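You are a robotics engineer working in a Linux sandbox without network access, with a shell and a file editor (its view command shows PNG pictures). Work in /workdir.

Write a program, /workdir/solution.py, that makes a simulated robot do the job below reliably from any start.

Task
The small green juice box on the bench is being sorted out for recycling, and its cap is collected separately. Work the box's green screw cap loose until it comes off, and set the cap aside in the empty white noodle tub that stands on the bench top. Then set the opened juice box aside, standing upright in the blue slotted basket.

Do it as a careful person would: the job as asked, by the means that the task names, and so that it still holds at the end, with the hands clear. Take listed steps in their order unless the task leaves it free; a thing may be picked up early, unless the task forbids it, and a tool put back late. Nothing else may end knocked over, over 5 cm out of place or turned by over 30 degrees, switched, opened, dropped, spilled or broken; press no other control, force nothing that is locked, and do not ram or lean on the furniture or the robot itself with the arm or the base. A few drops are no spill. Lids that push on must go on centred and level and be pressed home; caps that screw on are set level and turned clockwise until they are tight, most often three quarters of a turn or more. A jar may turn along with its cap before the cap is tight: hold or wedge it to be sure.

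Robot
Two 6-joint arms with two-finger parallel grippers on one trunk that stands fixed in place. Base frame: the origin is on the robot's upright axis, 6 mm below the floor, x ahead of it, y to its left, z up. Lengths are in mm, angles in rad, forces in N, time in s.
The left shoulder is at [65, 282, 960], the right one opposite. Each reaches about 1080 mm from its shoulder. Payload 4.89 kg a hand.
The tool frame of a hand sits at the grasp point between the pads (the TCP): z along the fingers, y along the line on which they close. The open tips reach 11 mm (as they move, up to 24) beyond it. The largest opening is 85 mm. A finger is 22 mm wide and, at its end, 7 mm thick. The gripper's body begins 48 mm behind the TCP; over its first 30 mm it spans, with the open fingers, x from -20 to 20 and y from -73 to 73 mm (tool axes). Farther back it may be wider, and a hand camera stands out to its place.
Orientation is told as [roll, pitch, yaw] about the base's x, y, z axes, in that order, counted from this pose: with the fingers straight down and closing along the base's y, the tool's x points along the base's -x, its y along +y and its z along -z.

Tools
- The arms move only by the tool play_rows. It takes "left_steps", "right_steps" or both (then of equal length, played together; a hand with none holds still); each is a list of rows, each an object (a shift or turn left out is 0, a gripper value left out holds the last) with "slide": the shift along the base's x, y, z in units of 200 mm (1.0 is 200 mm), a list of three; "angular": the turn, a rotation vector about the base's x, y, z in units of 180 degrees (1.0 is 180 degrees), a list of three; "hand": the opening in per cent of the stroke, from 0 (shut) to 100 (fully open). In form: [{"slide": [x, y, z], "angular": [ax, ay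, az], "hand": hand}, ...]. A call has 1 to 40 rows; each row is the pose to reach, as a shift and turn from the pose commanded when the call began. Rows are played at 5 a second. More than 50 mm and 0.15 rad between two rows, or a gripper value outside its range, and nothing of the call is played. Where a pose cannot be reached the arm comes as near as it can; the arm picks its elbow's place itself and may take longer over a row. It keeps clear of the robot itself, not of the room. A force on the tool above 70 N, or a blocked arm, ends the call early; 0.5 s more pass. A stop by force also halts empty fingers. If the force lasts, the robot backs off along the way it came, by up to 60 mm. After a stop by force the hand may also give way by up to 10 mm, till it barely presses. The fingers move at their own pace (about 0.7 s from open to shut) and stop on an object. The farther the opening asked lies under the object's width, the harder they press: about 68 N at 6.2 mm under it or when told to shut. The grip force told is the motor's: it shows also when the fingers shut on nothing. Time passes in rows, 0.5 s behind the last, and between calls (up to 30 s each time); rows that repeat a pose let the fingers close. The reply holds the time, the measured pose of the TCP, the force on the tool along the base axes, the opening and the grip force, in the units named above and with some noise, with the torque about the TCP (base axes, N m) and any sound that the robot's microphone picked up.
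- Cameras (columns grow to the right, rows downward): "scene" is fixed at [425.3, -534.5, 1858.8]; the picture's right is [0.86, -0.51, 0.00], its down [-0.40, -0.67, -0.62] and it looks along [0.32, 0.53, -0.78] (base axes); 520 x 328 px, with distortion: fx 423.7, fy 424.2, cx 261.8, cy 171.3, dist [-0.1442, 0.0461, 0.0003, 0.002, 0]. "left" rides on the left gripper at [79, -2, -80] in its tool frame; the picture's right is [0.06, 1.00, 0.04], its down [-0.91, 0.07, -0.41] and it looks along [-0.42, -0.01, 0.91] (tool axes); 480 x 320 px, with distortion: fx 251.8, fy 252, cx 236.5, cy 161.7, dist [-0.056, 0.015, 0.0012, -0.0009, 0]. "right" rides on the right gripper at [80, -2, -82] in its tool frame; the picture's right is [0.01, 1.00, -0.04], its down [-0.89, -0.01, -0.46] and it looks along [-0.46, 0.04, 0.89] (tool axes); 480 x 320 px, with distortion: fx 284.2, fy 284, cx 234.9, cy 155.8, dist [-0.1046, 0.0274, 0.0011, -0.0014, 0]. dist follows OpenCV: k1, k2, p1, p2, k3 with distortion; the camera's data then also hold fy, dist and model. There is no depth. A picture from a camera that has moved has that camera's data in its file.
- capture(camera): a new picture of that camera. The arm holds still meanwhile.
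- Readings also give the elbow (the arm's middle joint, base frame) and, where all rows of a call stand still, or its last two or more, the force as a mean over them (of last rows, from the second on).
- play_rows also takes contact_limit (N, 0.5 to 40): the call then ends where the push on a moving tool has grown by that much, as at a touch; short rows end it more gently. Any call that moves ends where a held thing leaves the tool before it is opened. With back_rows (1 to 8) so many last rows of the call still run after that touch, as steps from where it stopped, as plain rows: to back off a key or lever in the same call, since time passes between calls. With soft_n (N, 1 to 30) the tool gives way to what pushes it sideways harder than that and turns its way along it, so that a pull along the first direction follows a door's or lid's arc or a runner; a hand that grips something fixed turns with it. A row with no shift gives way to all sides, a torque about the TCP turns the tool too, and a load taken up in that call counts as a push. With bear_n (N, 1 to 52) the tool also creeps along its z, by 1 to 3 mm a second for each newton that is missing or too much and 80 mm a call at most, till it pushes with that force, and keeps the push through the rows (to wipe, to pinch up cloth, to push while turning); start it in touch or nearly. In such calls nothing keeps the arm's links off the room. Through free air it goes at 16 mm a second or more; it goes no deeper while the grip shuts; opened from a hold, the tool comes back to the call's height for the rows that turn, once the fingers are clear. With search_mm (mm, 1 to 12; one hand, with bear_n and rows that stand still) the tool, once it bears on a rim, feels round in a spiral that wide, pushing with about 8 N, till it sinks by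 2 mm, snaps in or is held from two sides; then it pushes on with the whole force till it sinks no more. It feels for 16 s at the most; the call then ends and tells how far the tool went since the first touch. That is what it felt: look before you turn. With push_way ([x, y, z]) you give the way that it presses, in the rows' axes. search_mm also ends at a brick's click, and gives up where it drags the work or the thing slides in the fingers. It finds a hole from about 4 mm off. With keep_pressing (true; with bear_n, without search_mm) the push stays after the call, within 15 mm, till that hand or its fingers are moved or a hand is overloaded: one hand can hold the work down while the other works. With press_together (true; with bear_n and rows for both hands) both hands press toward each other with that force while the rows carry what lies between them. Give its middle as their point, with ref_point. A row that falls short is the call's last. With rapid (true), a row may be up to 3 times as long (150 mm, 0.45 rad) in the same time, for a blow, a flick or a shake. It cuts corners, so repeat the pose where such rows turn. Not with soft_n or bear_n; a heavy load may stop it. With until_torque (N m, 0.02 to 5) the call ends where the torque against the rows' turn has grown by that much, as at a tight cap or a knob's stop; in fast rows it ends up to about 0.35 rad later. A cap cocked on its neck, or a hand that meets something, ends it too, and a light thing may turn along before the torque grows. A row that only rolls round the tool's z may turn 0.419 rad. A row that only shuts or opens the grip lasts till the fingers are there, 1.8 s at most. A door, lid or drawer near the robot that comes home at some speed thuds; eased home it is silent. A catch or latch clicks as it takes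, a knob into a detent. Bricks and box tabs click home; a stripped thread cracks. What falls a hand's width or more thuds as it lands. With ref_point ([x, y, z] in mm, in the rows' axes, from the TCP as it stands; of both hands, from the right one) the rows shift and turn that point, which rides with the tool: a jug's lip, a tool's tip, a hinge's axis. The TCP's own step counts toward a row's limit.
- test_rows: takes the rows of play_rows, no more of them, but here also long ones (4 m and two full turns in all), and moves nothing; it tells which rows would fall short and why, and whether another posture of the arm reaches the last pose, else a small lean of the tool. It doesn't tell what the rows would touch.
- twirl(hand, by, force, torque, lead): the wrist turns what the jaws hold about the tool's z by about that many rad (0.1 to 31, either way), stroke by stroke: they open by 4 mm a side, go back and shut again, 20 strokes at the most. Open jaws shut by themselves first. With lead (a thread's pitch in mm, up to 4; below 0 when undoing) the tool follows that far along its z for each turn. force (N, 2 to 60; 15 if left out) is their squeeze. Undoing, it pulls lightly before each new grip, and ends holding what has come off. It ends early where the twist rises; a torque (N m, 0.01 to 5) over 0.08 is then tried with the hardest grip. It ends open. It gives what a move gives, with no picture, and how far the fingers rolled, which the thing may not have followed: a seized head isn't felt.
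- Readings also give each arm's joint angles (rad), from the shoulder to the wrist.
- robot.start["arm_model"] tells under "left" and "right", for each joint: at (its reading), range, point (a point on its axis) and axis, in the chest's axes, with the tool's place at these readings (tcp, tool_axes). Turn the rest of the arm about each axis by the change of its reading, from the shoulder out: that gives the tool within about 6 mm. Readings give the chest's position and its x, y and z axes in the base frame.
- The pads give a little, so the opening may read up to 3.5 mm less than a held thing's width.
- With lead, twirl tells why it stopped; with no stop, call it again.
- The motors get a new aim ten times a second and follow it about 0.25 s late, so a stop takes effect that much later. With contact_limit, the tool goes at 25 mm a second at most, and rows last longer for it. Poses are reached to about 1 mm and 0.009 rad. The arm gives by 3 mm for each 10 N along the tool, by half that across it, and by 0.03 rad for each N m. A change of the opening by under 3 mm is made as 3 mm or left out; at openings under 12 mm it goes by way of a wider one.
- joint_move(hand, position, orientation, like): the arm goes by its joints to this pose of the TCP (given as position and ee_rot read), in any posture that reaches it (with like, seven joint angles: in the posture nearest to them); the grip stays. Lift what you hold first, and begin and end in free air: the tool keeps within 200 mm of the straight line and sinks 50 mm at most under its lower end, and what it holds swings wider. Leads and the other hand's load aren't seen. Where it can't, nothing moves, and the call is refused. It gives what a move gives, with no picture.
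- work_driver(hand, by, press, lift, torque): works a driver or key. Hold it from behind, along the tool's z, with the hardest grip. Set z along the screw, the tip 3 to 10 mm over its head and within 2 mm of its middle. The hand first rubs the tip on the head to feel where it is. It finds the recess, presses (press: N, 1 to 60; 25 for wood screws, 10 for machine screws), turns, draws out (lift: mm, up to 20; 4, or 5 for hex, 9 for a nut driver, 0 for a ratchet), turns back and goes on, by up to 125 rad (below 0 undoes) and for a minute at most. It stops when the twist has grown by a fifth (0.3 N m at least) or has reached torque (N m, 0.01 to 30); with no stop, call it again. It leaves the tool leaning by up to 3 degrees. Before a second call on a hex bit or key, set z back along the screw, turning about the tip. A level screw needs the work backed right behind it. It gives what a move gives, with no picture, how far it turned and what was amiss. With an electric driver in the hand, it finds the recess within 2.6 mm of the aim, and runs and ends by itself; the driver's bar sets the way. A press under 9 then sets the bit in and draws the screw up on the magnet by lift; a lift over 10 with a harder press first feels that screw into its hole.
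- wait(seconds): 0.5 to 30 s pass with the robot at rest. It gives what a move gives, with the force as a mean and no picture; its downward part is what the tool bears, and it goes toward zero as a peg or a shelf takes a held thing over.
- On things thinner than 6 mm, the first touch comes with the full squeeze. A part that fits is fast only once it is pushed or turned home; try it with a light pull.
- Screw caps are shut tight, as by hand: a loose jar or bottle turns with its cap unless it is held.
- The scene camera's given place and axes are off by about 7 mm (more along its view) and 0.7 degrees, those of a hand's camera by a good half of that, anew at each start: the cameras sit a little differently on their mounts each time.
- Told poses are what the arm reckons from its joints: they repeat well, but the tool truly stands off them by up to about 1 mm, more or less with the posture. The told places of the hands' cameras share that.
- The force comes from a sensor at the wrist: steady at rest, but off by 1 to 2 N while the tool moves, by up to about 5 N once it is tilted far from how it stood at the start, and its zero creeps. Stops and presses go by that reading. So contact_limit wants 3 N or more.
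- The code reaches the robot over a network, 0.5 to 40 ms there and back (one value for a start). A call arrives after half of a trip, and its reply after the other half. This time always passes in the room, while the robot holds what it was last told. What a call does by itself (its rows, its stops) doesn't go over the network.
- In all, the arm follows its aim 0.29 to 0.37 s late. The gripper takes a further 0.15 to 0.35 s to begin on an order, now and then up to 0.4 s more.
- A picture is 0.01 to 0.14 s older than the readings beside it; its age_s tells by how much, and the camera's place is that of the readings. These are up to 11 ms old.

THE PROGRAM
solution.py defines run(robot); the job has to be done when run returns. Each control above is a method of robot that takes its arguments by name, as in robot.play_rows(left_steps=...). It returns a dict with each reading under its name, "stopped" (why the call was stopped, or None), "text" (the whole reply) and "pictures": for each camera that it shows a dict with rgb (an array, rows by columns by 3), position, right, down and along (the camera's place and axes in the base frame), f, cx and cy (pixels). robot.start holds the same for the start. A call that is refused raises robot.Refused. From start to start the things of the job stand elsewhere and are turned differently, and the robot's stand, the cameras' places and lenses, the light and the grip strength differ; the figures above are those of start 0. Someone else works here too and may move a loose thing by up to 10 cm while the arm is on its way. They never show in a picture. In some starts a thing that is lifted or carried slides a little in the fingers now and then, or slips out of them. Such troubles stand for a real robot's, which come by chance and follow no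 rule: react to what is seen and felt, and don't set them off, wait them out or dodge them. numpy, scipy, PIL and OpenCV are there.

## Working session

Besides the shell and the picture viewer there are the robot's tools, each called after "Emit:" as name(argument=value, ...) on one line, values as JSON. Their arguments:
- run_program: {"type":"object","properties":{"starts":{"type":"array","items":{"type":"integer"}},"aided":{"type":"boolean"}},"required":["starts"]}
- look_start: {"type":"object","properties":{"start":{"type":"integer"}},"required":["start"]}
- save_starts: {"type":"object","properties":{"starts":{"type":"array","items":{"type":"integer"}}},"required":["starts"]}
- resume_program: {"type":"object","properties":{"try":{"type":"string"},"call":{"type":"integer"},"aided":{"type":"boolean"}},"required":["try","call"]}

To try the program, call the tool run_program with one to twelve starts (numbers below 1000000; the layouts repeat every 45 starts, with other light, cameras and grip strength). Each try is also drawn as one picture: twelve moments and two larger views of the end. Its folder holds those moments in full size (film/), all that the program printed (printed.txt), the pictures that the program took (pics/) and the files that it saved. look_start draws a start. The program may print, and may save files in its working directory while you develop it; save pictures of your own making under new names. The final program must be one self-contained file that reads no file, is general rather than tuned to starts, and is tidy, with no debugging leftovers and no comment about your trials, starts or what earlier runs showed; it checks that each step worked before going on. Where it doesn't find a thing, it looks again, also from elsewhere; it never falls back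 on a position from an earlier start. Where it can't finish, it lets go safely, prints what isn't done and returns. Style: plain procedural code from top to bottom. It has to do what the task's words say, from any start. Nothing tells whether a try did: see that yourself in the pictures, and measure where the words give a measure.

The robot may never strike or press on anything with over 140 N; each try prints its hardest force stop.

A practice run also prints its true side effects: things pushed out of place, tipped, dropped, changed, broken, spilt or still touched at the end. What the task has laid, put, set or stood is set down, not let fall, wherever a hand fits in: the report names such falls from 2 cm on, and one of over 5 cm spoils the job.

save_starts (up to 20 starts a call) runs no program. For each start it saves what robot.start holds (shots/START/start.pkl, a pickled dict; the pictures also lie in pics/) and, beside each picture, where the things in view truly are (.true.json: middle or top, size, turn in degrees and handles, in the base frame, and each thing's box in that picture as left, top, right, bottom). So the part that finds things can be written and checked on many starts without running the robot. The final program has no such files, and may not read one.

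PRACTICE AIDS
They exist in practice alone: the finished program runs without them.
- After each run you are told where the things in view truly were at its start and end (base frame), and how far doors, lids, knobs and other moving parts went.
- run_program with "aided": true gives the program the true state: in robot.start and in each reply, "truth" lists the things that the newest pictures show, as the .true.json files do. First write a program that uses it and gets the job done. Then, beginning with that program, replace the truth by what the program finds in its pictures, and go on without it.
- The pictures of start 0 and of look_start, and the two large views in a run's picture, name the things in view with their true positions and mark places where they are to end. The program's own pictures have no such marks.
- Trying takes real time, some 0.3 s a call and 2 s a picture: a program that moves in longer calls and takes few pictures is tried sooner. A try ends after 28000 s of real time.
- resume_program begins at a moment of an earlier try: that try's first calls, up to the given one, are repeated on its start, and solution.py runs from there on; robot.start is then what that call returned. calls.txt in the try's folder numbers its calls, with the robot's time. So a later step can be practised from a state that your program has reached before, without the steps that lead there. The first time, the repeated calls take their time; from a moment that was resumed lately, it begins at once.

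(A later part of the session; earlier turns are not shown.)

```bash
cd /workdir/dev && cat p3_plan.py
```

```text
# ---------------------------------------------------------------- choosing poses and grasps

def grasp_room(job, hand, poses, gap):
    """The least room along the poses of a grasp, not counting the box or the other arm."""
    return room(supposing(job, box=None), hand, poses, gap).min()


def view_pairs(job, hand, target, distance):
    """Pairs of poses, side by side, from which a hand's camera looks down on a point; best first."""
    eye, along = job.mount[hand]
    outward, now = heading(target - shoulder(hand)), tool_pose(job, hand)
    options = []
    for stretch, lean, angle, roll in product((1, 1.25, 1.55, 1.9), (0, 15, 30, 45), range(-100, 101, 20), (0, 180)):
        axes, far = pointing(outward + angle, lean, roll), distance * stretch
        sight = axes @ along
        pair = [(target - far * sight - axes @ eye + s * 0.2 * far * axes[:, 1], axes) for s in (-1, 1)]
        slant = np.degrees(np.arccos(min(-sight[2], 1)))
        if slant < 50 and room(job, hand, pair, OPEN).min() > 22:
            rays = np.concatenate([np.linspace(target, p + axes @ eye, 24) for p, _ in pair])
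            hidden = 1 - ramp(distance_to_vessel(job, "basket", rays).min(), 0, 30)
            twist = np.ptp(arm_postures(hand, [now, pair[0]])[1])
            options.append((max(slant, 22) + 40 * stretch + 4 * twist + 150 * hidden, pair))
    return sorted(options, key=lambda option: option[0])


def box_sides(job, box):
    """The four ways to come at a standing box: (azimuth, width between the fingers), broad faces first."""
    yaw, scale = heading(box[1][:, 0]), job.scale["box"]
    return [(yaw + angle, width * scale)
            for angle, width in ((0, BOX_WIDTH), (180, BOX_WIDTH), (90, BOX_LENGTH), (270, BOX_LENGTH))]


def spout_point(job, box):
    """How far down the finger tips may go on the box's cap, or on its bare neck."""
    return box[0] + UP * ((CAP_BOTTOM + 2 if job.capped else FLANGE_TOP + 3) * job.scale["box"])


def tip_grasp(point, axes):
    """The pose with these axes in which the pads close on a cap and reach down just to a point."""
    lean = np.arccos(np.clip(-axes[2, 2], -1, 1))
    low_side = -np.sign(axes[2, 0]) * axes[:, 0]
    toward_corner = 9.0 * min(1.0, lean / 0.8)
    tips = point + UP * (9.0 - toward_corner) * np.sin(lean) - toward_corner * low_side
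    return tips - tip_reach(CAP_WIDTH) * axes[:, 2], axes


def plan_unscrewing(job, box, margin):
    """The left hand's pose on the cap, the right hand's low grasp from the side and its width; or None."""
    outward, point = heading(box[0] - shoulder("left")), spout_point(job, box)
    for first in outward + np.array([-70, -90, -50, -110, -30, -130]):
        stroke = [tip_grasp(point, pointing(first + angle, 0)) for angle in range(-10, 191, 20)]
        stroke += [backed(stroke[0], 45), backed(stroke[-1], 45)]
        if grasp_room(job, "left", stroke, 42) >= margin:
            break
    else:
        return None
    swept, swept_radii, _ = robot_balls("left", stroke, hand_balls(42))
    for azimuth, width in box_sides(job, box):
        hold = backed((box[0] + UP * 53, pointing(azimuth, 62)), 12)
        way = [backed(hold, distance) for distance in (0, 25, 50, 75)]
        if grasp_room(job, "right", way, width + 30) >= margin:
            centres, radii, _ = robot_balls("right", [hold], np.empty((0, 4)))
            if min((cdist(balls, centres[0]) - radii - swept_radii[:, None]).min() for balls in swept) >= 25 + margin:
                return tip_grasp(point, pointing(first, 0)), hold, width
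    return None


def plan_landing(job, box, grasp, width):
    """The roomiest way to stand a held box in the basket: (room, pose over the rim, pose at the floor)."""
    centre, load = job.pose["basket"][0], box_balls(supposing(job, box=box), grasp)
    outward = heading(centre - shoulder("right"))
    height = VESSELS["basket"].height * job.scale["basket"] + 28
    own_roll = arm_postures("right", [grasp])[1][0]
    best = (-np.inf, None, None)
    for azimuth, offset in product(outward + np.array([-35, -22, 5, 18, 35]), (0, 8, 16, 22)):
        ahead = yawed(azimuth)[:, 0]
        swivel = (azimuth - heading(grasp[1][:, 2]) + 180) % 360 - 180
        floor = carried(grasp, box, (centre + offset * ahead + UP * 4, yawed(swivel) @ box[1]))
        if abs(arm_postures("right", [floor])[1][0] - own_roll + np.radians(swivel)) > np.pi:
            continue
        if room(job, "right", [floor], width + 12, load)[0] <= best[0]:
            continue
        for pull in (0, 25, 50):
            over = shifted(floor, UP * height - pull * ahead)
            free = room(job, "right", [over] + line("right", over, floor), width + 12, load).min()
            if free > best[0] + 0.5:
                best = (free, over, floor)
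    return best


def plan_lift(job, box, margin):
    """The right hand's grasp from above with which the box fits into the basket: (pose, width) or None."""
    options = []
    for (azimuth, width), lean in product(box_sides(job, box), (12, 17, 22, 27)):
        grasp = box[0] + UP * (BOX_SHOULDER * job.scale["box"] - 14), pointing(azimuth, lean, 180)
        grasp = shifted(grasp, -2 * yawed(azimuth)[:, 0])
        way = [backed(grasp, distance) for distance in (0, 30, 60, 90)] + [shifted(grasp, UP * 40)]
        if grasp_room(job, "right", way, width + 24) >= margin:
            options.append((min(plan_landing(job, box, grasp, width)[0], 14) - 0.3 * (width - BOX_WIDTH), grasp, width))
    merit, grasp, width = max(options, key=lambda option: option[0], default=(0, None, None))
    return (grasp, width) if merit > 0 else None


def basket_in_reach(job):
    return apart(job.pose["basket"][0], shoulder("right")) < BASKET_REACH


def workable(job, box, margin):
    """Whether a box placed so can be unscrewed, if that is still to do, and lifted into the basket."""
    return bool(upright(box) and (not job.capped or plan_unscrewing(job, box, margin)) and plan_lift(job, box, margin))


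def rank_grasps(job, grasps, gap):
    """Those of some grasps (hand, pose) that have room, the roomiest and most upright first."""
    options = []
    for hand, grasp in grasps:
        way = [grasp, backed(grasp, 30), backed(grasp, 60), shifted(grasp, UP * 15)]
        free = room(job, hand, way, gap).min()
        if free > 5:
            lean, twist = np.arccos(min(-grasp[1][2, 2], 1)), abs(arm_postures(hand, [grasp])[1][0])
            options.append((min(free, 22) + 6 * (free > 8) - 11 * lean - 0.7 * twist, hand, grasp))
    return [option[1:] for option in sorted(options, key=lambda option: -option[0])]


def tip_grasps(point, hands):
    return [(hand, tip_grasp(point, pointing(heading(point - shoulder(hand)) + angle, lean, roll)))
            for hand, lean, roll, angle in product(hands, range(0, 61, 10), (0, 180), range(-180, 180, 10))]


def box_grasps(job):
    """The ways to pick the box up, best first, and the width between the fingers."""
    (foot, axes), scale = job.pose["box"], job.scale["box"]
    if upright(job.pose["box"]):
        grasps, width = tip_grasps(spout_point(job, job.pose["box"]), SIDE), CAP_WIDTH if job.capped else NECK_WIDTH
    else:
        width, height = (BOX_LENGTH, 31) if abs(axes[2, 1]) > 0.7 else (BOX_WIDTH, 39)
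        middle = np.append((foot + 57 * scale * axes[:, 2])[:2], job.bench + height)
        grasps = [(hand, (middle, pointing(heading(-axes[:, 2]), lean, roll)))
                  for hand, lean, roll in product(SIDE, (-30, -15, 0, 12, 20, 30, 40), (0, 180))]
    return rank_grasps(supposing(job, box=None), grasps, width * scale + 18), width * scale


def free_spots(job, near):
    """Places on the bare bench, inside its edge and left of the basket, nearest to a point first."""
    spots = np.array([(np.polyval(job.edge, y) + depth, y, job.bench)
                      for depth in range(60, 261, 25) for y in range(-150, 301, 25)])
    clear = distance_to_clutter(job, spots + UP * 20) > 60
    for centre, distance in ((job.pose["tub"][0], 110), (job.pose["basket"][0], 180)):
        clear &= np.linalg.norm((spots - centre)[:, :2], axis=1) > distance
    clear &= spots[:, 1] > job.pose["basket"][0][1]
    return sorted(spots[clear], key=lambda spot: apart(spot, near) - 2 * min(distance_to_edge(job, spot), 135))


def plan_move(job, poses_at, suits):
    """How to carry the box to a free spot, in one of the poses there that suits: (hand, grasp, width, goal)."""
    box, (grasps, width) = job.pose["box"], box_grasps(job)
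    for margin, choice in ((24, 6), (17, 40)):
        for goal in (pose for spot in free_spots(job, box[0]) for pose in poses_at(spot) if grasps):
            for hand, grasp in grasps[:choice]:
                release = carried(grasp, box, goal)
                slack, rolls, _ = arm_postures(hand, [grasp, release])
                if slack[1] < 12 or (upright(box) and abs(rolls[1] - rolls[0]) > 2.6):
                    continue
                if grasp_room(job, hand, [release, backed(release, 50), shifted(release, UP * 40)], width + 18) >= 12:
                    if suits(goal, margin):
                        return hand, grasp, width, goal
                    break
    return None


def plan_better_place(job):
    """A move after which the box stands workable, or else after which it can at least be stood up."""
    axes = job.pose["box"][1]

    def standing(spot):
        if upright(job.pose["box"]):
            return [(spot, yawed(swivel) @ axes) for swivel in (0, 25, -25, 50, -50, 80, -80)]
        return [(spot, yawed(yaw)) for yaw in range(0, 360, 20)]

    def foot_outward(spot):
        swivelled = yawed(180 - heading(axes[:, 2])) @ axes
        return [(np.append(spot[:2] + [57, 0], job.pose["box"][0][2]), swivelled)]

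    plan = plan_move(job, standing, lambda goal, margin: workable(job, goal, margin))
    if plan or upright(job.pose["box"]):
        return plan
    return plan_move(job, standing, lambda *_: True) or plan_move(job, foot_outward, lambda *_: True)


def plan_pinch(job, shift):
    """The pinch on the basket's rim with which it can be slid by a shift: (hand, pose) or None."""
    centre, scale, options = job.pose["basket"][0], job.scale["basket"], []
    for hand, angle, lean, roll in product(SIDE, range(-80, 81, 10), range(-40, 41, 10), (90, 270)):
        pinch = (centre + scale * yawed(angle) @ [-RIM_RADIUS, 0, VESSELS["basket"].height - 4],
                 pointing(angle, 7.5) @ turn([np.radians(lean), 0, 0]) @ yawed(roll))
        way = [shifted(backed(pinch, distance), share * shift) for distance in (0, 50) for share in (0, 0.5, 1)]
        if room(supposing(job, basket=None), hand, way, RIM_WIDTH + 24).min() > 10:
            options.append((abs(lean) + 40 * abs(unit(shift) @ yawed(angle)[:, 1]), hand, pinch))
    return min(options, key=lambda option: option[0])[1:] if options else None


def plan_basket_shift(job):
    """A short slide after which the basket is well in reach and out of the box's way, or None."""
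    centre, size = job.pose["basket"][0], VESSELS["basket"]
    wall = np.linspace(circle(size.foot, 10), circle(size.rim, size.height), 8) + centre

    def wall_room(shift):
        return np.array([distance_to_box(job, wall + shift).min(), distance_to_vessel(job, "tub", wall + shift).min(),
                         distance_to_clutter(job, wall + shift).min() + 10, distance_to_edge(job, wall[0] + shift).min()])

    def suffices(shift):
        then = supposing(job, basket=shifted(job.pose["basket"], shift))
        return basket_in_reach(then) and (workable(then, job.pose["box"], 14) or plan_better_place(then))

    needed = np.minimum(wall_room(0) - 2, 8)
    for extra, length, angle in product((45, 10), (20, 40, 65, 100, 140), (200, 180, 220, 160, 240, 140, 260)):
        shift = (length + extra) * yawed(angle)[:, 0]
        clear = all(np.all(wall_room(share * shift) >= needed) for share in (0.25, 0.5, 0.75, 1))
        if clear and (centre + shift)[1] >= min(centre[1], -215) and suffices(length * unit(shift)):
            if plan_pinch(job, shift):
                return shift
    return None


def plan_drop(job):
    """The left hand's deepest pose in the tub at which its fingers can still open."""
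    rim = job.pose["tub"][0] + UP * VESSELS["tub"].height * job.scale["tub"]
    depth = 41.5 + 110 * (job.scale["tub"] - 1)
    outward, now = heading(rim - shoulder("left")), tool_pose(job, "left")

    def merit(pose):
        way = [backed(pose, distance) for distance in (0, 40, 80, 125)]
        free = room(supposing(job, tub=None), "left", way, 34).min()
        return min(free, 25) - 0.1 * np.ptp(arm_postures("left", [now, pose])[1]) - 300 * pose[1][2, 2]

    options = [pointing(outward + angle, lean, roll)
               for lean, angle, roll in product((0, 6, 12), range(-180, 180, 15), (0, 180))]
    return max(((rim + depth * axes[:, 2], axes) for axes in options), key=merit)


def plan_rise(job, low, over, load):
    """Where to raise the box to the basket's rim: over bare bench, well inside its edge."""
    spots = [low[0]] + list(job.pose["basket"][0] + circle(215, 0, 36))

    def merit(pose):
        top = shifted(pose, UP * (over[0][2] - low[0][2]))
        way = [pose] + line("right", pose, top, 50) + line("right", top, over, 50)
        free = room(job, "right", way, opening(job, "right"), load).min()
        ground = np.append(pose[0][:2], job.bench + 15)
        around = min(distance_to_edge(job, ground), 150) + min(distance_to_clutter(job, ground[None])[0], 90)
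        around += sum(min(distance_to_vessel(job, name, ground), 130) for name in VESSELS) / 2
        return 20 * min(free, 20) + around - 0.3 * apart(pose[0], low[0])

    return max(((np.append(spot[:2], low[0][2]), axes) for spot, axes in product(spots, (low[1], over[1]))), key=merit)
```

```bash
cd /workdir/dev && cat p4_task.py
```

```text
# ---------------------------------------------------------------- keeping track of the things

# Stations (x, y, z, azimuth, lean, roll) from which the hands look over the bench, round by round.
STATIONS = [
    {"left": [(570, 420, 1150, -10, 10, 0), (800, 190, 1170, -20, 22, 180), (810, 480, 1190, -5, 22, 180)],
     "right": [(560, -200, 1150, 25, 10, 0), (770, 10, 1160, 5, 25, 180), (830, -210, 1180, -8, 25, 180)]},
    {"left": [(680, 150, 1100, -25, 20, 180), (850, 300, 1120, -15, 28, 180), (720, 620, 1120, 0, 20, 180)],
     "right": [(660, -60, 1100, 5, 20, 180), (830, -30, 1090, 5, 32, 180), (860, -280, 1090, 25, 30, 180)]},
]
# For each thing: the height of the point that a close view aims at, and the camera's distance from it.
CLOSE_UP = {"box": (110, 190), "tub": (85, 210), "basket": (210, 300), "cap": (10, 220)}
# A box that has slid farther than this in the fingers is set down and taken anew.
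MOST_SAG = 21.0


def survey(job, names):
    """Look over the whole bench for some things, from more places if need be. True if all are seen."""
    views = []
    for stations in STATIONS:
        for hand in SIDE:
            if job.clutter is not None:
                rest(job, OTHER[hand])
            own = [look(job, hand) for *place, azimuth, lean, roll in stations[hand]
                   if travel(job, hand, (np.array(place, float), pointing(azimuth, lean, roll)))]
            if own and job.clutter is None and stations is STATIONS[0]:
                calibrate(job, hand, own)
            views += own
        for name in names:
            leeway = (20, 20, 15 if name == "basket" else 4, 0.2 * (name == "box"), 0.015)
            fits = find_thing(job, name, views, ((600, -380, job.bench), (1200, 760, job.bench)), leeway)
            if not fits:
                break
            job.pose[name] = fits[0].pose
            if name == "basket" and job.clutter is None:
                job.bench = fits[0].pose[0][2]
        else:
            if job.clutter is None:
                job.edge = find_front_edge(job, views)
                job.clutter = map_clutter(job, views)
            return True
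    return False


def fits_around(job, name, views, leeway):
    """Fits of a thing round its last place."""
    foot = job.pose[name][0]
    inside = in_basket(job, foot)
    ground = np.append(foot[:2], foot[2] if upright(job.pose[name]) else job.bench + 4 * inside)
    return find_thing(job, name, views, (ground - [170, 170, 0], ground + [170, 170, 0]), leeway, inside)


def refind(job, name, views):
    """Measure a thing's pose and size anew. Returns how far it has moved; infinite if it isn't seen."""
    (foot, axes), job.scale[name] = job.pose[name], 1.0
    for fit in fits_around(job, name, views, (20, 20, 5, 0.2 * (name == "box"), 0.012)):
        if fit.support > SEEN:
            job.pose[name], job.scale[name] = fit.pose, fit.scale
            return apart(foot, fit.pose[0]) + 40 * np.linalg.norm(fit.pose[1][:, 2] - axes[:, 2])
    return np.inf


def close_views(job, hand, name):
    """Two views of a thing's last place from close by, or what can be had."""
    for _, pair in view_pairs(job, hand, *close_up(job, name))[:6]:
        views = [look(job, hand) for pose in pair if travel(job, hand, pose)]
        if len(views) == 2:
            return views
    return [look(job, hand)]


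def close_up(job, name):
    """The point that close views of a thing aim at, and their distance."""
    foot, axes = job.pose[name]
    height, distance = CLOSE_UP[name] if upright(job.pose[name]) else (55, 230)
    return foot + height * axes[:, 2], distance


def locate(job, name, hands=("left", "right")):
    """Measure a thing from close by. If it is gone, look over the bench and into the basket. True if seen."""
    def cost(hand):
        options = view_pairs(job, hand, *close_up(job, name))
        return options[0][0] + 25 * hands.index(hand) if options else np.inf

    may_be_in_basket = name not in VESSELS
    for _ in range(5):
        hand = min(hands, key=cost)
        rest(job, OTHER[hand])
        shift = refind(job, name, close_views(job, hand, name))
        if shift < 40:
            return True
        if shift == np.inf and may_be_in_basket and not job.capped:
            job.pose[name], may_be_in_basket = (job.pose["basket"][0] + UP * 4, np.eye(3)), False
        elif shift == np.inf and not survey(job, [name]):
            break
    return False


def still_there(job, name, hand):
    """Check with one more picture that a thing is about where it was, and correct its place across the view."""
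    view, (foot, axes) = look(job, hand), job.pose[name]
    fits = fits_around(job, name, [view], (20, 20, 0, 0.2 * (name == "box"), 0))
    sight = unit(close_up(job, name)[0] - view.eye)
    for fit in fits:
        shift = fit.pose[0] - foot
        if np.linalg.norm(shift) < 10 and fit.support > fits[0].support - 0.15:
            job.pose[name] = foot + (shift - (shift @ sight) * sight) * [1, 1, 0], axes
            return True
    if fits and fits[0].support > SEEN:
        job.pose[name] = fits[0].pose
    return False


def spout_at(job, hand, within):
    """Whether a hand's camera sees the box's open spout about where it should be."""
    box = job.pose["box"]
    fit = fit_shape([look(job, hand)], "light", spout_shape, box, job.scale["box"], (within, within, 0, 0, 0))
    return fit.support > 0.5 and apart(fit.pose[0], box[0]) < within


def sag(job, taken, width):
    """How far the box has slid down in the right hand since that took it. Infinite if it is gone."""
    def shape_from(eye):
        return box_shape(eye, job.capped)

    if not holds(job, "right", width):
        return np.inf
    due, scale = carried(job.pose["box"], taken, tool_pose(job, "right")), job.scale["box"]
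    views, shifts = [look(job, "right", mask_load=False)], block(range(-4, 5, 2), range(-4, 5, 2), range(-36, 5, 2))
    _, pose = best_shift(views, "green", shape_from, due, scale, shifts)
    fit = fit_shape(views, "green", shape_from, pose, scale, (4, 4, 10, 0.05, 0))
    return max(due[0][2] - fit.pose[0][2], 0) if fit.support > GLIMPSED else np.inf


# ---------------------------------------------------------------- taking and setting down

def take(job, hand, name, grasp, width, extra, standoff):
    """Go to a grasp, have a last look from just before it, and close. True if the thing is held."""
    planned_for = job.pose[name]
    rest(job, OTHER[hand])
    if not (travel(job, hand, backed(grasp, standoff)) and still_there(job, name, hand)):
        return False
    if not seize(job, hand, carried(grasp, planned_for, job.pose[name]), width, extra, standoff):
        return False
    job.load[hand] = box_balls(job, tool_pose(job, hand)) if name == "box" else CAP_BALLS
    return True


def seize(job, hand, grasp, width, extra, standoff):
    """From just before a grasp, go in and close. Backs out again unless something of that width is held."""
    set_opening(job, hand, width + extra)
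    slide(job, hand, backed(grasp, standoff))
    if approach(job, hand, grasp) and close_on(job, hand, width, 22):
        return True
    let_go(job, hand, width + extra, backed(grasp, standoff))
    return False


def approach(job, hand, grasp):
    """Go the last stretch to a grasp by feel. True unless something stopped the hand well before it."""
    if not slide(job, hand, grasp, 5.0, contact_limit=5):
        return np.linalg.norm(tool_pose(job, hand)[0] - grasp[0]) < 4
    slide(job, hand, backed(tool_pose(job, hand), 2))
    return np.linalg.norm(tool_pose(job, hand)[0] - grasp[0]) < 6


def touch_down(job, hand, pose):
    """Lower what a hand holds toward a pose till it rests. Returns how far above the pose that was."""
    near = shifted(pose, UP * 14)
    if tool_pose(job, hand)[0][2] < near[0][2] + 2 or not slide(job, hand, near, 5.0, contact_limit=4):
        slide(job, hand, shifted(pose, -UP * 18), 1.5, contact_limit=3)
    return tool_pose(job, hand)[0][2] - pose[0][2]


def let_go(job, hand, gap, clear):
    """Open to a gap, withdraw to a pose that is clear of the thing, and open fully."""
    set_opening(job, hand, gap)
    job.load[hand] = None
    slide(job, hand, clear)
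    set_opening(job, hand, OPEN)


def set_box_down(job, hand, ground, width):
    """Lower the box straight down till it rests, which is due at the hand height ground, and let go."""
    here = tool_pose(job, hand)
    if holds(job, hand, width):
        touch_down(job, hand, shifted(here, UP * (ground - here[0][2])))
    here = tool_pose(job, hand)
    let_go(job, hand, width + 18, backed(here, 60) if here[0][2] < job.bench + 180 else here)


def move_box(job, hand, grasp, width, goal):
    """Carry the box to another pose on the bench, low over it unless it has to be swung upright."""
    if not take(job, hand, "box", grasp, width, 18, 60):
        return
    grasp, box = tool_pose(job, hand), job.pose["box"]
    release = carried(grasp, box, goal)
    lift, arrival = (15, 15) if upright(box) == upright(goal) else (95, 55)
    slide(job, hand, shifted(grasp, UP * lift), 6.0)
    arrived = holds(job, hand, width) and travel(job, hand, shifted(release, UP * arrival), level=upright(box))
    job.pose["box"] = goal if arrived else (np.append(tool_pose(job, hand)[0][:2], job.bench), np.eye(3))
    set_box_down(job, hand, (release if arrived else grasp)[0][2], width)


def stowed(job):
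    """Whether the opened box stands in the basket."""
    box = job.pose["box"]
    return bool(not job.capped and upright(box) and in_basket(job, box[0]))


def shift_basket(job, shift):
    """Slide the basket over the bench by its rim, and see where it has gone."""
    job.home.setdefault("basket", job.pose["basket"])
    plan = plan_pinch(job, shift)
    if not plan:
        return
    hand, pinch = plan
    rest(job, OTHER[hand])
    set_opening(job, hand, RIM_WIDTH + 24)
    if travel(job, hand, backed(pinch, 50)) and seize(job, hand, pinch, RIM_WIDTH, 24, 50):
        slide(job, hand, shifted(pinch, shift + UP), 4.0, contact_limit=10)
        for name in ["basket"] + ["box"] * stowed(job):
            job.pose[name] = shifted(job.pose[name], (tool_pose(job, hand)[0] - pinch[0]) * [1, 1, 0])
        let_go(job, hand, RIM_WIDTH + 24, backed(tool_pose(job, hand), 50))
    set_opening(job, hand, OPEN)
    locate(job, "basket", ("right",))


def make_workable(job):
    """Stand the box up, move it or draw the basket aside till the next steps have room. True if they have."""
    for _ in range(9):
        if not locate(job, "box", ("left", "right") if job.capped else ("right", "left")):
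            return False
        if stowed(job) or (basket_in_reach(job) and workable(job, job.pose["box"], 10)):
            return True
        plan = basket_in_reach(job) and plan_better_place(job)
        if plan:
            move_box(job, *plan)
            continue
        shift = plan_basket_shift(job) if locate(job, "basket", ("right",)) else None
        if shift is None:
            return workable(job, job.pose["box"], 4)
        shift_basket(job, shift)
    return False


# ---------------------------------------------------------------- the steps of the job

def find_things(job):
    if not (survey(job, ["basket", "tub", "box"]) and locate(job, "tub", ("left",))):
        return False
    job.bench = job.pose["tub"][0][2]
    return True


def twirl_off(job, start):
    """Undo the cap between the left fingers till a light pull lifts it. True if it came away."""
    width = CAP_WIDTH * job.scale["box"]
    for _ in range(4):
        job.now = job.robot.twirl(hand="left", by=-2 * np.pi, force=30, torque=1.5, lead=-3)
        if not holds(job, "left", width):
            slide(job, "left", (tool_pose(job, "left")[0], start[1]))
            if not close_on(job, "left", width, 22):
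                return False
        here = tool_pose(job, "left")
        if not slide(job, "left", backed(here, 16), 2.0, contact_limit=8) or not holds(job, "left", width):
            return True
        slide(job, "left", here)
    return False


def unscrew_cap(job):
    """Hold the box with the right hand and twirl its cap off with the left. True if the cap is held."""
    box = job.pose["box"]
    on_cap, hold, width = plan_unscrewing(job, box, 10) or plan_unscrewing(job, box, 4)
    rest(job, "right")
    for hand, pose in (("left", on_cap), ("right", hold)):
        if hand == "right":
            set_opening(job, hand, width + 30)
        if not (travel(job, hand, backed(pose, 75)) and still_there(job, "box", "left")):
            return False
    on_cap, hold = carried(on_cap, box, job.pose["box"]), carried(hold, box, job.pose["box"])
    came_off = False
    if approach(job, "right", hold) and close_on(job, "right", width, 16):
        set_opening(job, "left", 42)
        slide(job, "left", backed(on_cap, 25))
        came_off = approach(job, "left", on_cap) and twirl_off(job, on_cap)
    if came_off and holds(job, "left", CAP_WIDTH):
        job.load["left"] = CAP_BALLS
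    else:
        let_go(job, "left", 42, (backed(on_cap, 75)[0], tool_pose(job, "left")[1]))
    job.capped = job.load["left"] is None and not spout_at(job, "left", 8)
    let_go(job, "right", width + 30, backed(hold, 75))
    return not job.capped


def open_box(job):
    for _ in range(5):
        if not make_workable(job):
            return False
        if unscrew_cap(job):
            return True
    return False


def cap_in_tub(job):
    """Whether the left camera, from where it is, sees the cap on the tub's floor."""
    floor = job.pose["tub"][0] + UP * 4
    patches = patch_guesses([look(job, "left")], "green", (floor - [80, 80, 0], floor + [80, 80, 0]), 8, 8)
    return any(apart(patch, floor) < VESSELS["tub"].floor for patch in patches)


def lay_cap(job):
    """Take the held cap as deep into the tub as the hand fits, and let it go. True if it is seen there."""
    rest(job, "right")
    if not travel(job, "left", backed(plan_drop(job), 125)):
        return False
    if not still_there(job, "tub", "left"):
        locate(job, "tub", ("left",))
        return False
    drop = plan_drop(job)
    travel(job, "left", backed(drop, 80))
    if slide(job, "left", drop, 4.0, contact_limit=4) and holds(job, "left", CAP_WIDTH):
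        too_high = tool_pose(job, "left")[0][2] > drop[0][2] + 8
        slide(job, "left", backed(tool_pose(job, "left"), 80 if too_high else 5))
        if too_high:
            locate(job, "tub", ("left",))
            return False
    let_go(job, "left", CAP_WIDTH * job.scale["box"] + 6, backed(drop, 125))
    return cap_in_tub(job)


def stow_cap(job):
    for _ in range(8):
        if holds(job, "left", CAP_WIDTH):
            if lay_cap(job):
                return True
            continue
        if job.load["left"] is not None or "cap" not in job.pose:
            job.pose["cap"] = np.append(tool_pose(job, "left")[0][:2], job.bench), np.eye(3)
            let_go(job, "left", 35, backed(tool_pose(job, "left"), 80))
        if not locate(job, "cap"):
            return False
        cap = job.pose["cap"][0]
        if apart(cap, job.pose["tub"][0]) < VESSELS["tub"].floor:
            return True
        grasps = rank_grasps(job, tip_grasps(np.append(cap[:2], job.bench + 3), ["left"]), 45)
        if not grasps:
            return False
        if take(job, "left", "cap", grasps[0][1], CAP_WIDTH * job.scale["box"], 18, 60):
            slide(job, "left", backed(tool_pose(job, "left"), 60))
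    return False


def lower_into_basket(job, taken, width):
    """From the height of the basket's rim, stand the held box on its floor. True if it was let go there."""
    box = job.pose["box"]
    for _ in range(4):
        slid, centre = sag(job, taken, width), job.pose["basket"][0]
        if slid > MOST_SAG:
            break
        grasp = shifted(taken, UP * slid)
        job.load["right"] = box_balls(job, grasp)
        free, over, floor = plan_landing(job, box, grasp, width)
        if free < -2 or not travel(job, "right", over, level=True):
            break
        if not still_there(job, "basket", "right"):
            continue
        over, floor = (shifted(pose, job.pose["basket"][0] - centre) for pose in (over, floor))
        slide(job, "right", over)
        if touch_down(job, "right", floor) + slid < sag(job, taken, width) + 8:
            job.pose["box"] = carried(box, grasp, floor)
            let_go(job, "right", width + 12, over)
            return True
        slide(job, "right", over)
    return False


def carry_to_basket(job, width):
    """Carry the box that the right hand has just taken into the basket, or else set it down again."""
    taken, box = tool_pose(job, "right"), job.pose["box"]
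    low, over = shifted(taken, UP * 30), plan_landing(job, box, taken, width)[1]
    beside = plan_rise(job, low, over, job.load["right"])
    slide(job, "right", low, 6.0)
    for pose in (beside, shifted(beside, UP * (over[0][2] - low[0][2]))):
        if sag(job, taken, width) > MOST_SAG or not travel(job, "right", pose, level=True):
            break
        low = beside
    else:
        if lower_into_basket(job, taken, width):
            return spout_at(job, "right", 12)
    if holds(job, "right", width):
        travel(job, "right", low, level=True)
    if not holds(job, "right", width):
        job.home.setdefault("basket", job.pose["basket"])
    foot, axes = carried(box, taken, tool_pose(job, "right"))
    job.pose["box"] = np.append(foot[:2], job.bench), axes
    set_box_down(job, "right", taken[0][2], width)
    return False


def stow_box(job):
    for _ in range(10):
        if not (locate(job, "basket", ("right",)) and make_workable(job)):
            return False
        if stowed(job):
            return True
        grasp, width = plan_lift(job, job.pose["box"], 10) or plan_lift(job, job.pose["box"], 4)
        if take(job, "right", "box", grasp, width, 24, 85) and carry_to_basket(job, width):
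            return True
    return False


def restore_basket(job):
    """Slide the basket back if it was drawn or knocked aside. True if it is there with the box standing in it."""
    home = job.home.get("basket", job.pose["basket"])[0]
    for shifts in range(4):
        if apart(job.pose["basket"][0], home) < 22:
            return shifts == 0 or (locate(job, "box", ("right", "left")) and stowed(job))
        shift_basket(job, (home - job.pose["basket"][0]) * [1, 1, 0])
    return False


def run(robot):
    job = SimpleNamespace(robot=robot, now=robot.start, bench=760.0, edge=None, clutter=None, pose={}, mount={},
                          scale=dict.fromkeys(CLOSE_UP, 1.0), load=dict.fromkeys(SIDE), home={}, capped=True)
    for hand in SIDE:
        (place, axes), camera = tool_pose(job, hand), robot.start["pictures"][hand]
        job.mount[hand] = (camera["position"] - place) @ axes, camera["along"] @ axes
    steps = [(find_things, "finding the things"), (open_box, "unscrewing the cap"),
             (stow_cap, "laying the cap in the tub"), (stow_box, "standing the box in the basket"),
             (restore_basket, "leaving the basket in its place with the box upright")]
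    while steps and steps[0][0](job):
        steps.pop(0)
    if steps:
        print("Not done:", ", ".join(words for _, words in steps))
    for hand in SIDE:
        rest(job, hand)
```

```bash
cd /workdir/dev && cat p5_debug.py e8.py rv.py ed.py an.py an2.sh
```

```text
# ---- development wrappers
import pickle as _pk
np.set_printoptions(suppress=True,precision=1,linewidth=200)
_LOG=[]; _V=[]; _G={}
def _log(*a): _LOG.append(' '.join(str(x) for x in a))
def _fmt(x):
    if isinstance(x,tuple) and len(x)==2 and isinstance(x[1],np.ndarray) and x[1].shape==(3,3):
        return f"<{x[0]} az{heading(x[1][:,2]):.0f} ln{np.degrees(np.arccos(np.clip(abs(x[1][2,2]),0,1))):.0f} x{heading(x[1][:,0]):.0f}>"
    if isinstance(x,tuple): return '('+','.join(_fmt(y) for y in x)+')'
    if isinstance(x,SimpleNamespace): return f"fit{_fmt(x.pose)} s{x.scale:.3f} sup{x.support:.2f} n{x.count}" if hasattr(x,'support') else (f'v{x.id}' if hasattr(x,'id') else '')
    if isinstance(x,list): return '['+','.join(_fmt(y) for y in x[:1 if x and hasattr(x[0],'support') else 12])+']'
    if isinstance(x,np.ndarray): return str(x) if x.size<5 else 'arr'
    if isinstance(x,float): return f'{x:.1f}'
    return str(x)[:70]
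_D=[0]
def _wrap(n,extra=None,quiet=False):
    if n not in globals(): return
    f=globals()[n]
    def g(*a,**k):
        job=a[0]
        if hasattr(job,'robot') and 'job' not in _G: _G['job']=job
        i=len(_LOG); _log('  '*_D[0]+f"{job.now['time_s']:.0f}s #{_G['n']} {n}",'' if quiet else ' '.join(_fmt(x) for x in a[1:])); _D[0]+=1
        try: r=f(*a,**k)
        finally: _D[0]-=1
        _LOG[i]+=' -> '+_fmt(r)+(' '+extra(*a) if extra else ''); return r
    globals()[n]=g
def _st(job,hand,*a): return f"| at {tool_pose(job,hand)[0]} gap {opening(job,hand)} sq {squeeze(job,hand)} F {job.now[hand+'_wrist_force']}"
for _n in 'plan_basket_shift plan_pinch seize sag lower_into_basket spout_at take make_workable plan_better_place survey locate still_there locate_box take_box move_box unscrew_cap open_box stow_cap stow_box stand_up shift_basket plan_shift fetch_cap find_cap cap_in_tub carry_to_basket restore_basket lay_cap make_way find_lying_box plan_stand plan_carry drag_basket pick_up_cap'.split(): _wrap(_n)
for _n in 'approach travel close_on touch_down let_go'.split(): _wrap(_n,_st)
_wrap('twirl_off',lambda job,*a:_st(job,'left')+_st(job,'right'))
_wrap('find_thing',lambda job,n,v,*a:n+_fmt(v)+' all '+str(sorted([(round(float(f.support),2),f.count) for f in _G.get('fits',[])])[::-1][:4]),True)
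_ft=find_thing
def find_thing(*a,**k):
    _G['fits']=[]; return _ft(*a,**k)
def _rec(n):
    f=globals()[n]
    def g(*a,**k):
        r=f(*a,**k); _G.setdefault('fits',[]).append(r); return r
    globals()[n]=g
_rec('fit_near'); _rec('fit_tub')
_look=look
def look(job,hand,*a,**k):
    v=_look(job,hand,*a,**k); v.id=len(_V)-1
    _V[-1].update(tool=v.tool,gap=opening(job,hand),seen=np.packbits(v.seen>.5),load=a[0] if a else None,pose=dict(job.pose),bench=job.bench,scale=dict(job.scale),capped=job.capped)
    return v
class _R:
    def __init__(s,r): s.r=r; s.start=r.start; s.Refused=r.Refused; _G['n']=0
    def __getattr__(s,n):
        def f(**k):
            r=getattr(s.r,n)(**k); _G['n']+=1
            if n=='capture':
                v=dict(r['pictures'][k['camera']]); v.update(camera=k['camera'],truth=r.get('truth')); _V.append(v)
                for t in r.get('truth') or []:
                    if t['name'] in ('juice box','noodle tub','lid') or t['name']=='waste basket' and t['centre'][1]<200:
                        m=f"{t['centre']} z{t.get('foot_top_z')} yaw {t.get('yaw')} tilt {t.get('tilt')}"
                        if _G.get(t['name'])!=m: _G[t['name']]=m; _log('  '*_D[0]+f'TRUE v{len(_V)-1}',t['name'],m)
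            elif r['stopped'] or n=='twirl': _log('  '*_D[0]+f"STOP #{_G['n']}",n,(r['stopped'] or '')[:110],r.get('fingers rolled',''),r['left_joint angles'][-1] if n=='twirl' else '')
            if n=='test_rows':
                if 'fall' in r['text']: _log('NOTE test',r['text'][:150])
            elif n!='capture':
                for key in r:
                    if key not in s.start and key not in ('fingers rolled','strokes','stopped','truth') and 'mean' not in key and 'allow a turn' not in key and 'stopped' not in key: _log('  '*_D[0]+f"NOTE #{_G['n']}",key,r[key])
            return r
        return f
_run=run
def run(robot):
    try: _run(_R(robot))
    except Exception:
        import traceback; _log(traceback.format_exc()); print('CRASH',traceback.format_exc()[-300:])
    finally:
        open('log.txt','w').write('\n'.join(_LOG)+'\n')
        j=_G['job']
        for v in _V:
            if 'tool' in v: v['eye']=v['tool'][0]+v['tool'][1]@j.mount[v['camera']][0]
        c=j.clutter
        _pk.dump(dict(V=_V,edge=j.edge,mount=j.mount,clutter=c and dict(origin=c.origin,cell=c.cell,distance=c.distance.astype(np.float16))),open('views.pkl','wb'))


import random as _rnd, inspect as _ins
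_F={'left':1}
_play=play
def play(job,hand,poses,**o):
    st=[f.function for f in _ins.stack(0)]
    k=None
    if _F['left']>0 and job.load[hand] is not None and 'travel' in st:
        rise=poses[-1][0][2]-tool_pose(job,hand)[0][2]
        if MODE=='rise' and 'carry_to_basket' in st and 'lower_into_basket' not in st and rise>150: k=_rnd.randint(len(poses)-4,len(poses)-1)
        if MODE=='over' and 'lower_into_basket' in st: k=_rnd.randint(1,len(poses)-1)
        if MODE=='cap' and 'lay_cap' in st: k=_rnd.randint(0,len(poses)-1)
    if k is None: return _play(job,hand,poses,**o)
    _F['left']-=1
    origin=tool_pose(job,hand); k=min(k,36)
    tilt=turn(np.array([_rnd.uniform(-1,1),_rnd.uniform(-1,1),0])*TILT)
    P=[(p,turn(turn_vector(tilt)*(i+1)/(k+1))@r) for i,(p,r) in enumerate(poses[:k+1])]
    rows=[{"slide":((p-origin[0])/200).tolist(),"angular":(turn_vector(r@origin[1].T)/np.pi).tolist()} for p,r in P]
    rows[max(0,len(rows)-3)]['hand']=100*(opening(job,hand)+8)/85
    g=opening(job,hand)
    job.now=job.robot.play_rows(**{hand+"_steps":rows}); _log('INJECT',MODE,k,len(poses),tool_pose(job,hand)[0])
    set_opening(job,hand,g+20); set_opening(job,hand,g-6)
    return 'the held thing left the tool'
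import sys,time
from common import pickle,glob,sheet,json
exec(''.join(open(f).read() for f in ('p1_motion.py','p2_vision.py','p3_plan.py','p4_task.py')))
np.set_printoptions(suppress=True,precision=2,linewidth=170)
def loadrun(name): return pickle.load(open(f'/workdir/runs/{name}/views.pkl','rb'))
def bright(rgb,g=.7): return ((rgb/255.)**g*255).astype(np.uint8)
def label(im,t):
    im=im.copy(); cv2.putText(im,str(t),(4,16),0,.5,(255,255,0),1); return im
if __name__=='__main__':
    ims=[]
    for a in sys.argv[1:]:
        n,ids=a.split(':'); V=loadrun(n)['V']
        ims+=[label(bright(V[int(i)]['rgb']),f'{n} v{i}') for i in ids.split(',')]
    sheet(ims,min(3,len(ims)),'../view/b.png')
def view_of(v):
    w=read_picture(v); w.eye=v['eye']; w.tool=v['tool']; w.rgb=v['rgb']
    w.seen=np.unpackbits(v['seen']).reshape(w.light.shape).astype(np.float32); return w
def true(v,name):
    L=[t for t in v['truth'] or [] if t['name']==name]; return min(L,key=lambda t:t['centre'][1]) if L else None
def zoom(rgb,pts,c,Z,size=(240,240),col=(255,0,255),gam=.7):
    M=np.array([[Z,0,size[0]/2-Z*c[0]],[0,Z,size[1]/2-Z*c[1]]])
    if rgb.ndim==2: rgb=np.dstack([rgb]*3)
    im=cv2.warpAffine(bright(rgb,gam),M,size,flags=cv2.INTER_CUBIC)
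    for q in pts: cv2.circle(im,tuple(((q-c)*Z+np.array(size)/2).round().astype(int).tolist()),0,col,-1)
    return im
def job_of(run,i=-1):
    R=loadrun(run); v=R['V'][i]; c=R['clutter']
    job=SimpleNamespace(robot=None,now={},bench=v['bench'],edge=R['edge'],clutter=c and SimpleNamespace(origin=c['origin'],cell=c['cell'],distance=c['distance'].astype(float)),
        pose=dict(v['pose']),mount=R['mount'],scale=dict(v['scale']),load=dict.fromkeys(SIDE),capped=v.get('capped',True),basket_shift=np.zeros(3))
    for h in SIDE: job.now.update({h+'_position':rest_pose(job,h)[0],h+'_ee_rot':[0,0,0],h+'_finger_gap':85})
    return job,R['V']
def sub(f,a,b):
    s=open(f).read(); assert s.count(a)==1,(f,a,s.count(a)); open(f,'w').write(s.replace(a,b))
def swap(f,a,b,new):
    s=open(f).read(); i=s.index(a); j=s.index(b,i+1) if b else len(s); open(f,'w').write(s[:i]+new+s[j:])
import sys,glob,re
for f in sorted(glob.glob(f'/workdir/runs/{sys.argv[1]}*/log.txt'),key=lambda f:int(f.split('start')[1].split('/')[0])):
    L=open(f).read().split('\n'); print('==',f.split('/')[-2],'moves',sum(' move_box' in l for l in L),'unscrew',sum(' unscrew_cap' in l for l in L))
    last={}; ctx=''
    for i,l in enumerate(L):
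        s=l.strip(); show=False
        if re.match(r'\d+s #',s): ctx=s.split()[2]
        if '-> False' in s or (('-> None' in s or '-> []' in s) and ctx in('find_thing','plan_better_place')) or s.startswith('NOTE') or 'Error' in s or 'File' in s: show=True
        if s.startswith('STOP') and not (ctx=='touch_down' or 'come off' in s): show=True
        if s.startswith('TRUE'):
            m=re.search(r'tilt (\d+)',s)
            if m and int(m[1])>3: show=True
        if show: print('  ',s[:175])
#!/bin/bash
for s in ${@:2}; do echo == $s; sed -n "/${FROM-INJECT}/,\$p" ../runs/$1_start$s/log.txt | grep "TRUE.*juice.*tilt [1-9][0-9]\|move_box\|shift_basket\|NOTE\|False\|carry_to\|STOP.*left the\|survey\|INJ" | sed 's/  */ /g; s/play_rows stopped//; s/; the commanded.*//' | cut -c1-150 | head -${N-26}; done
```

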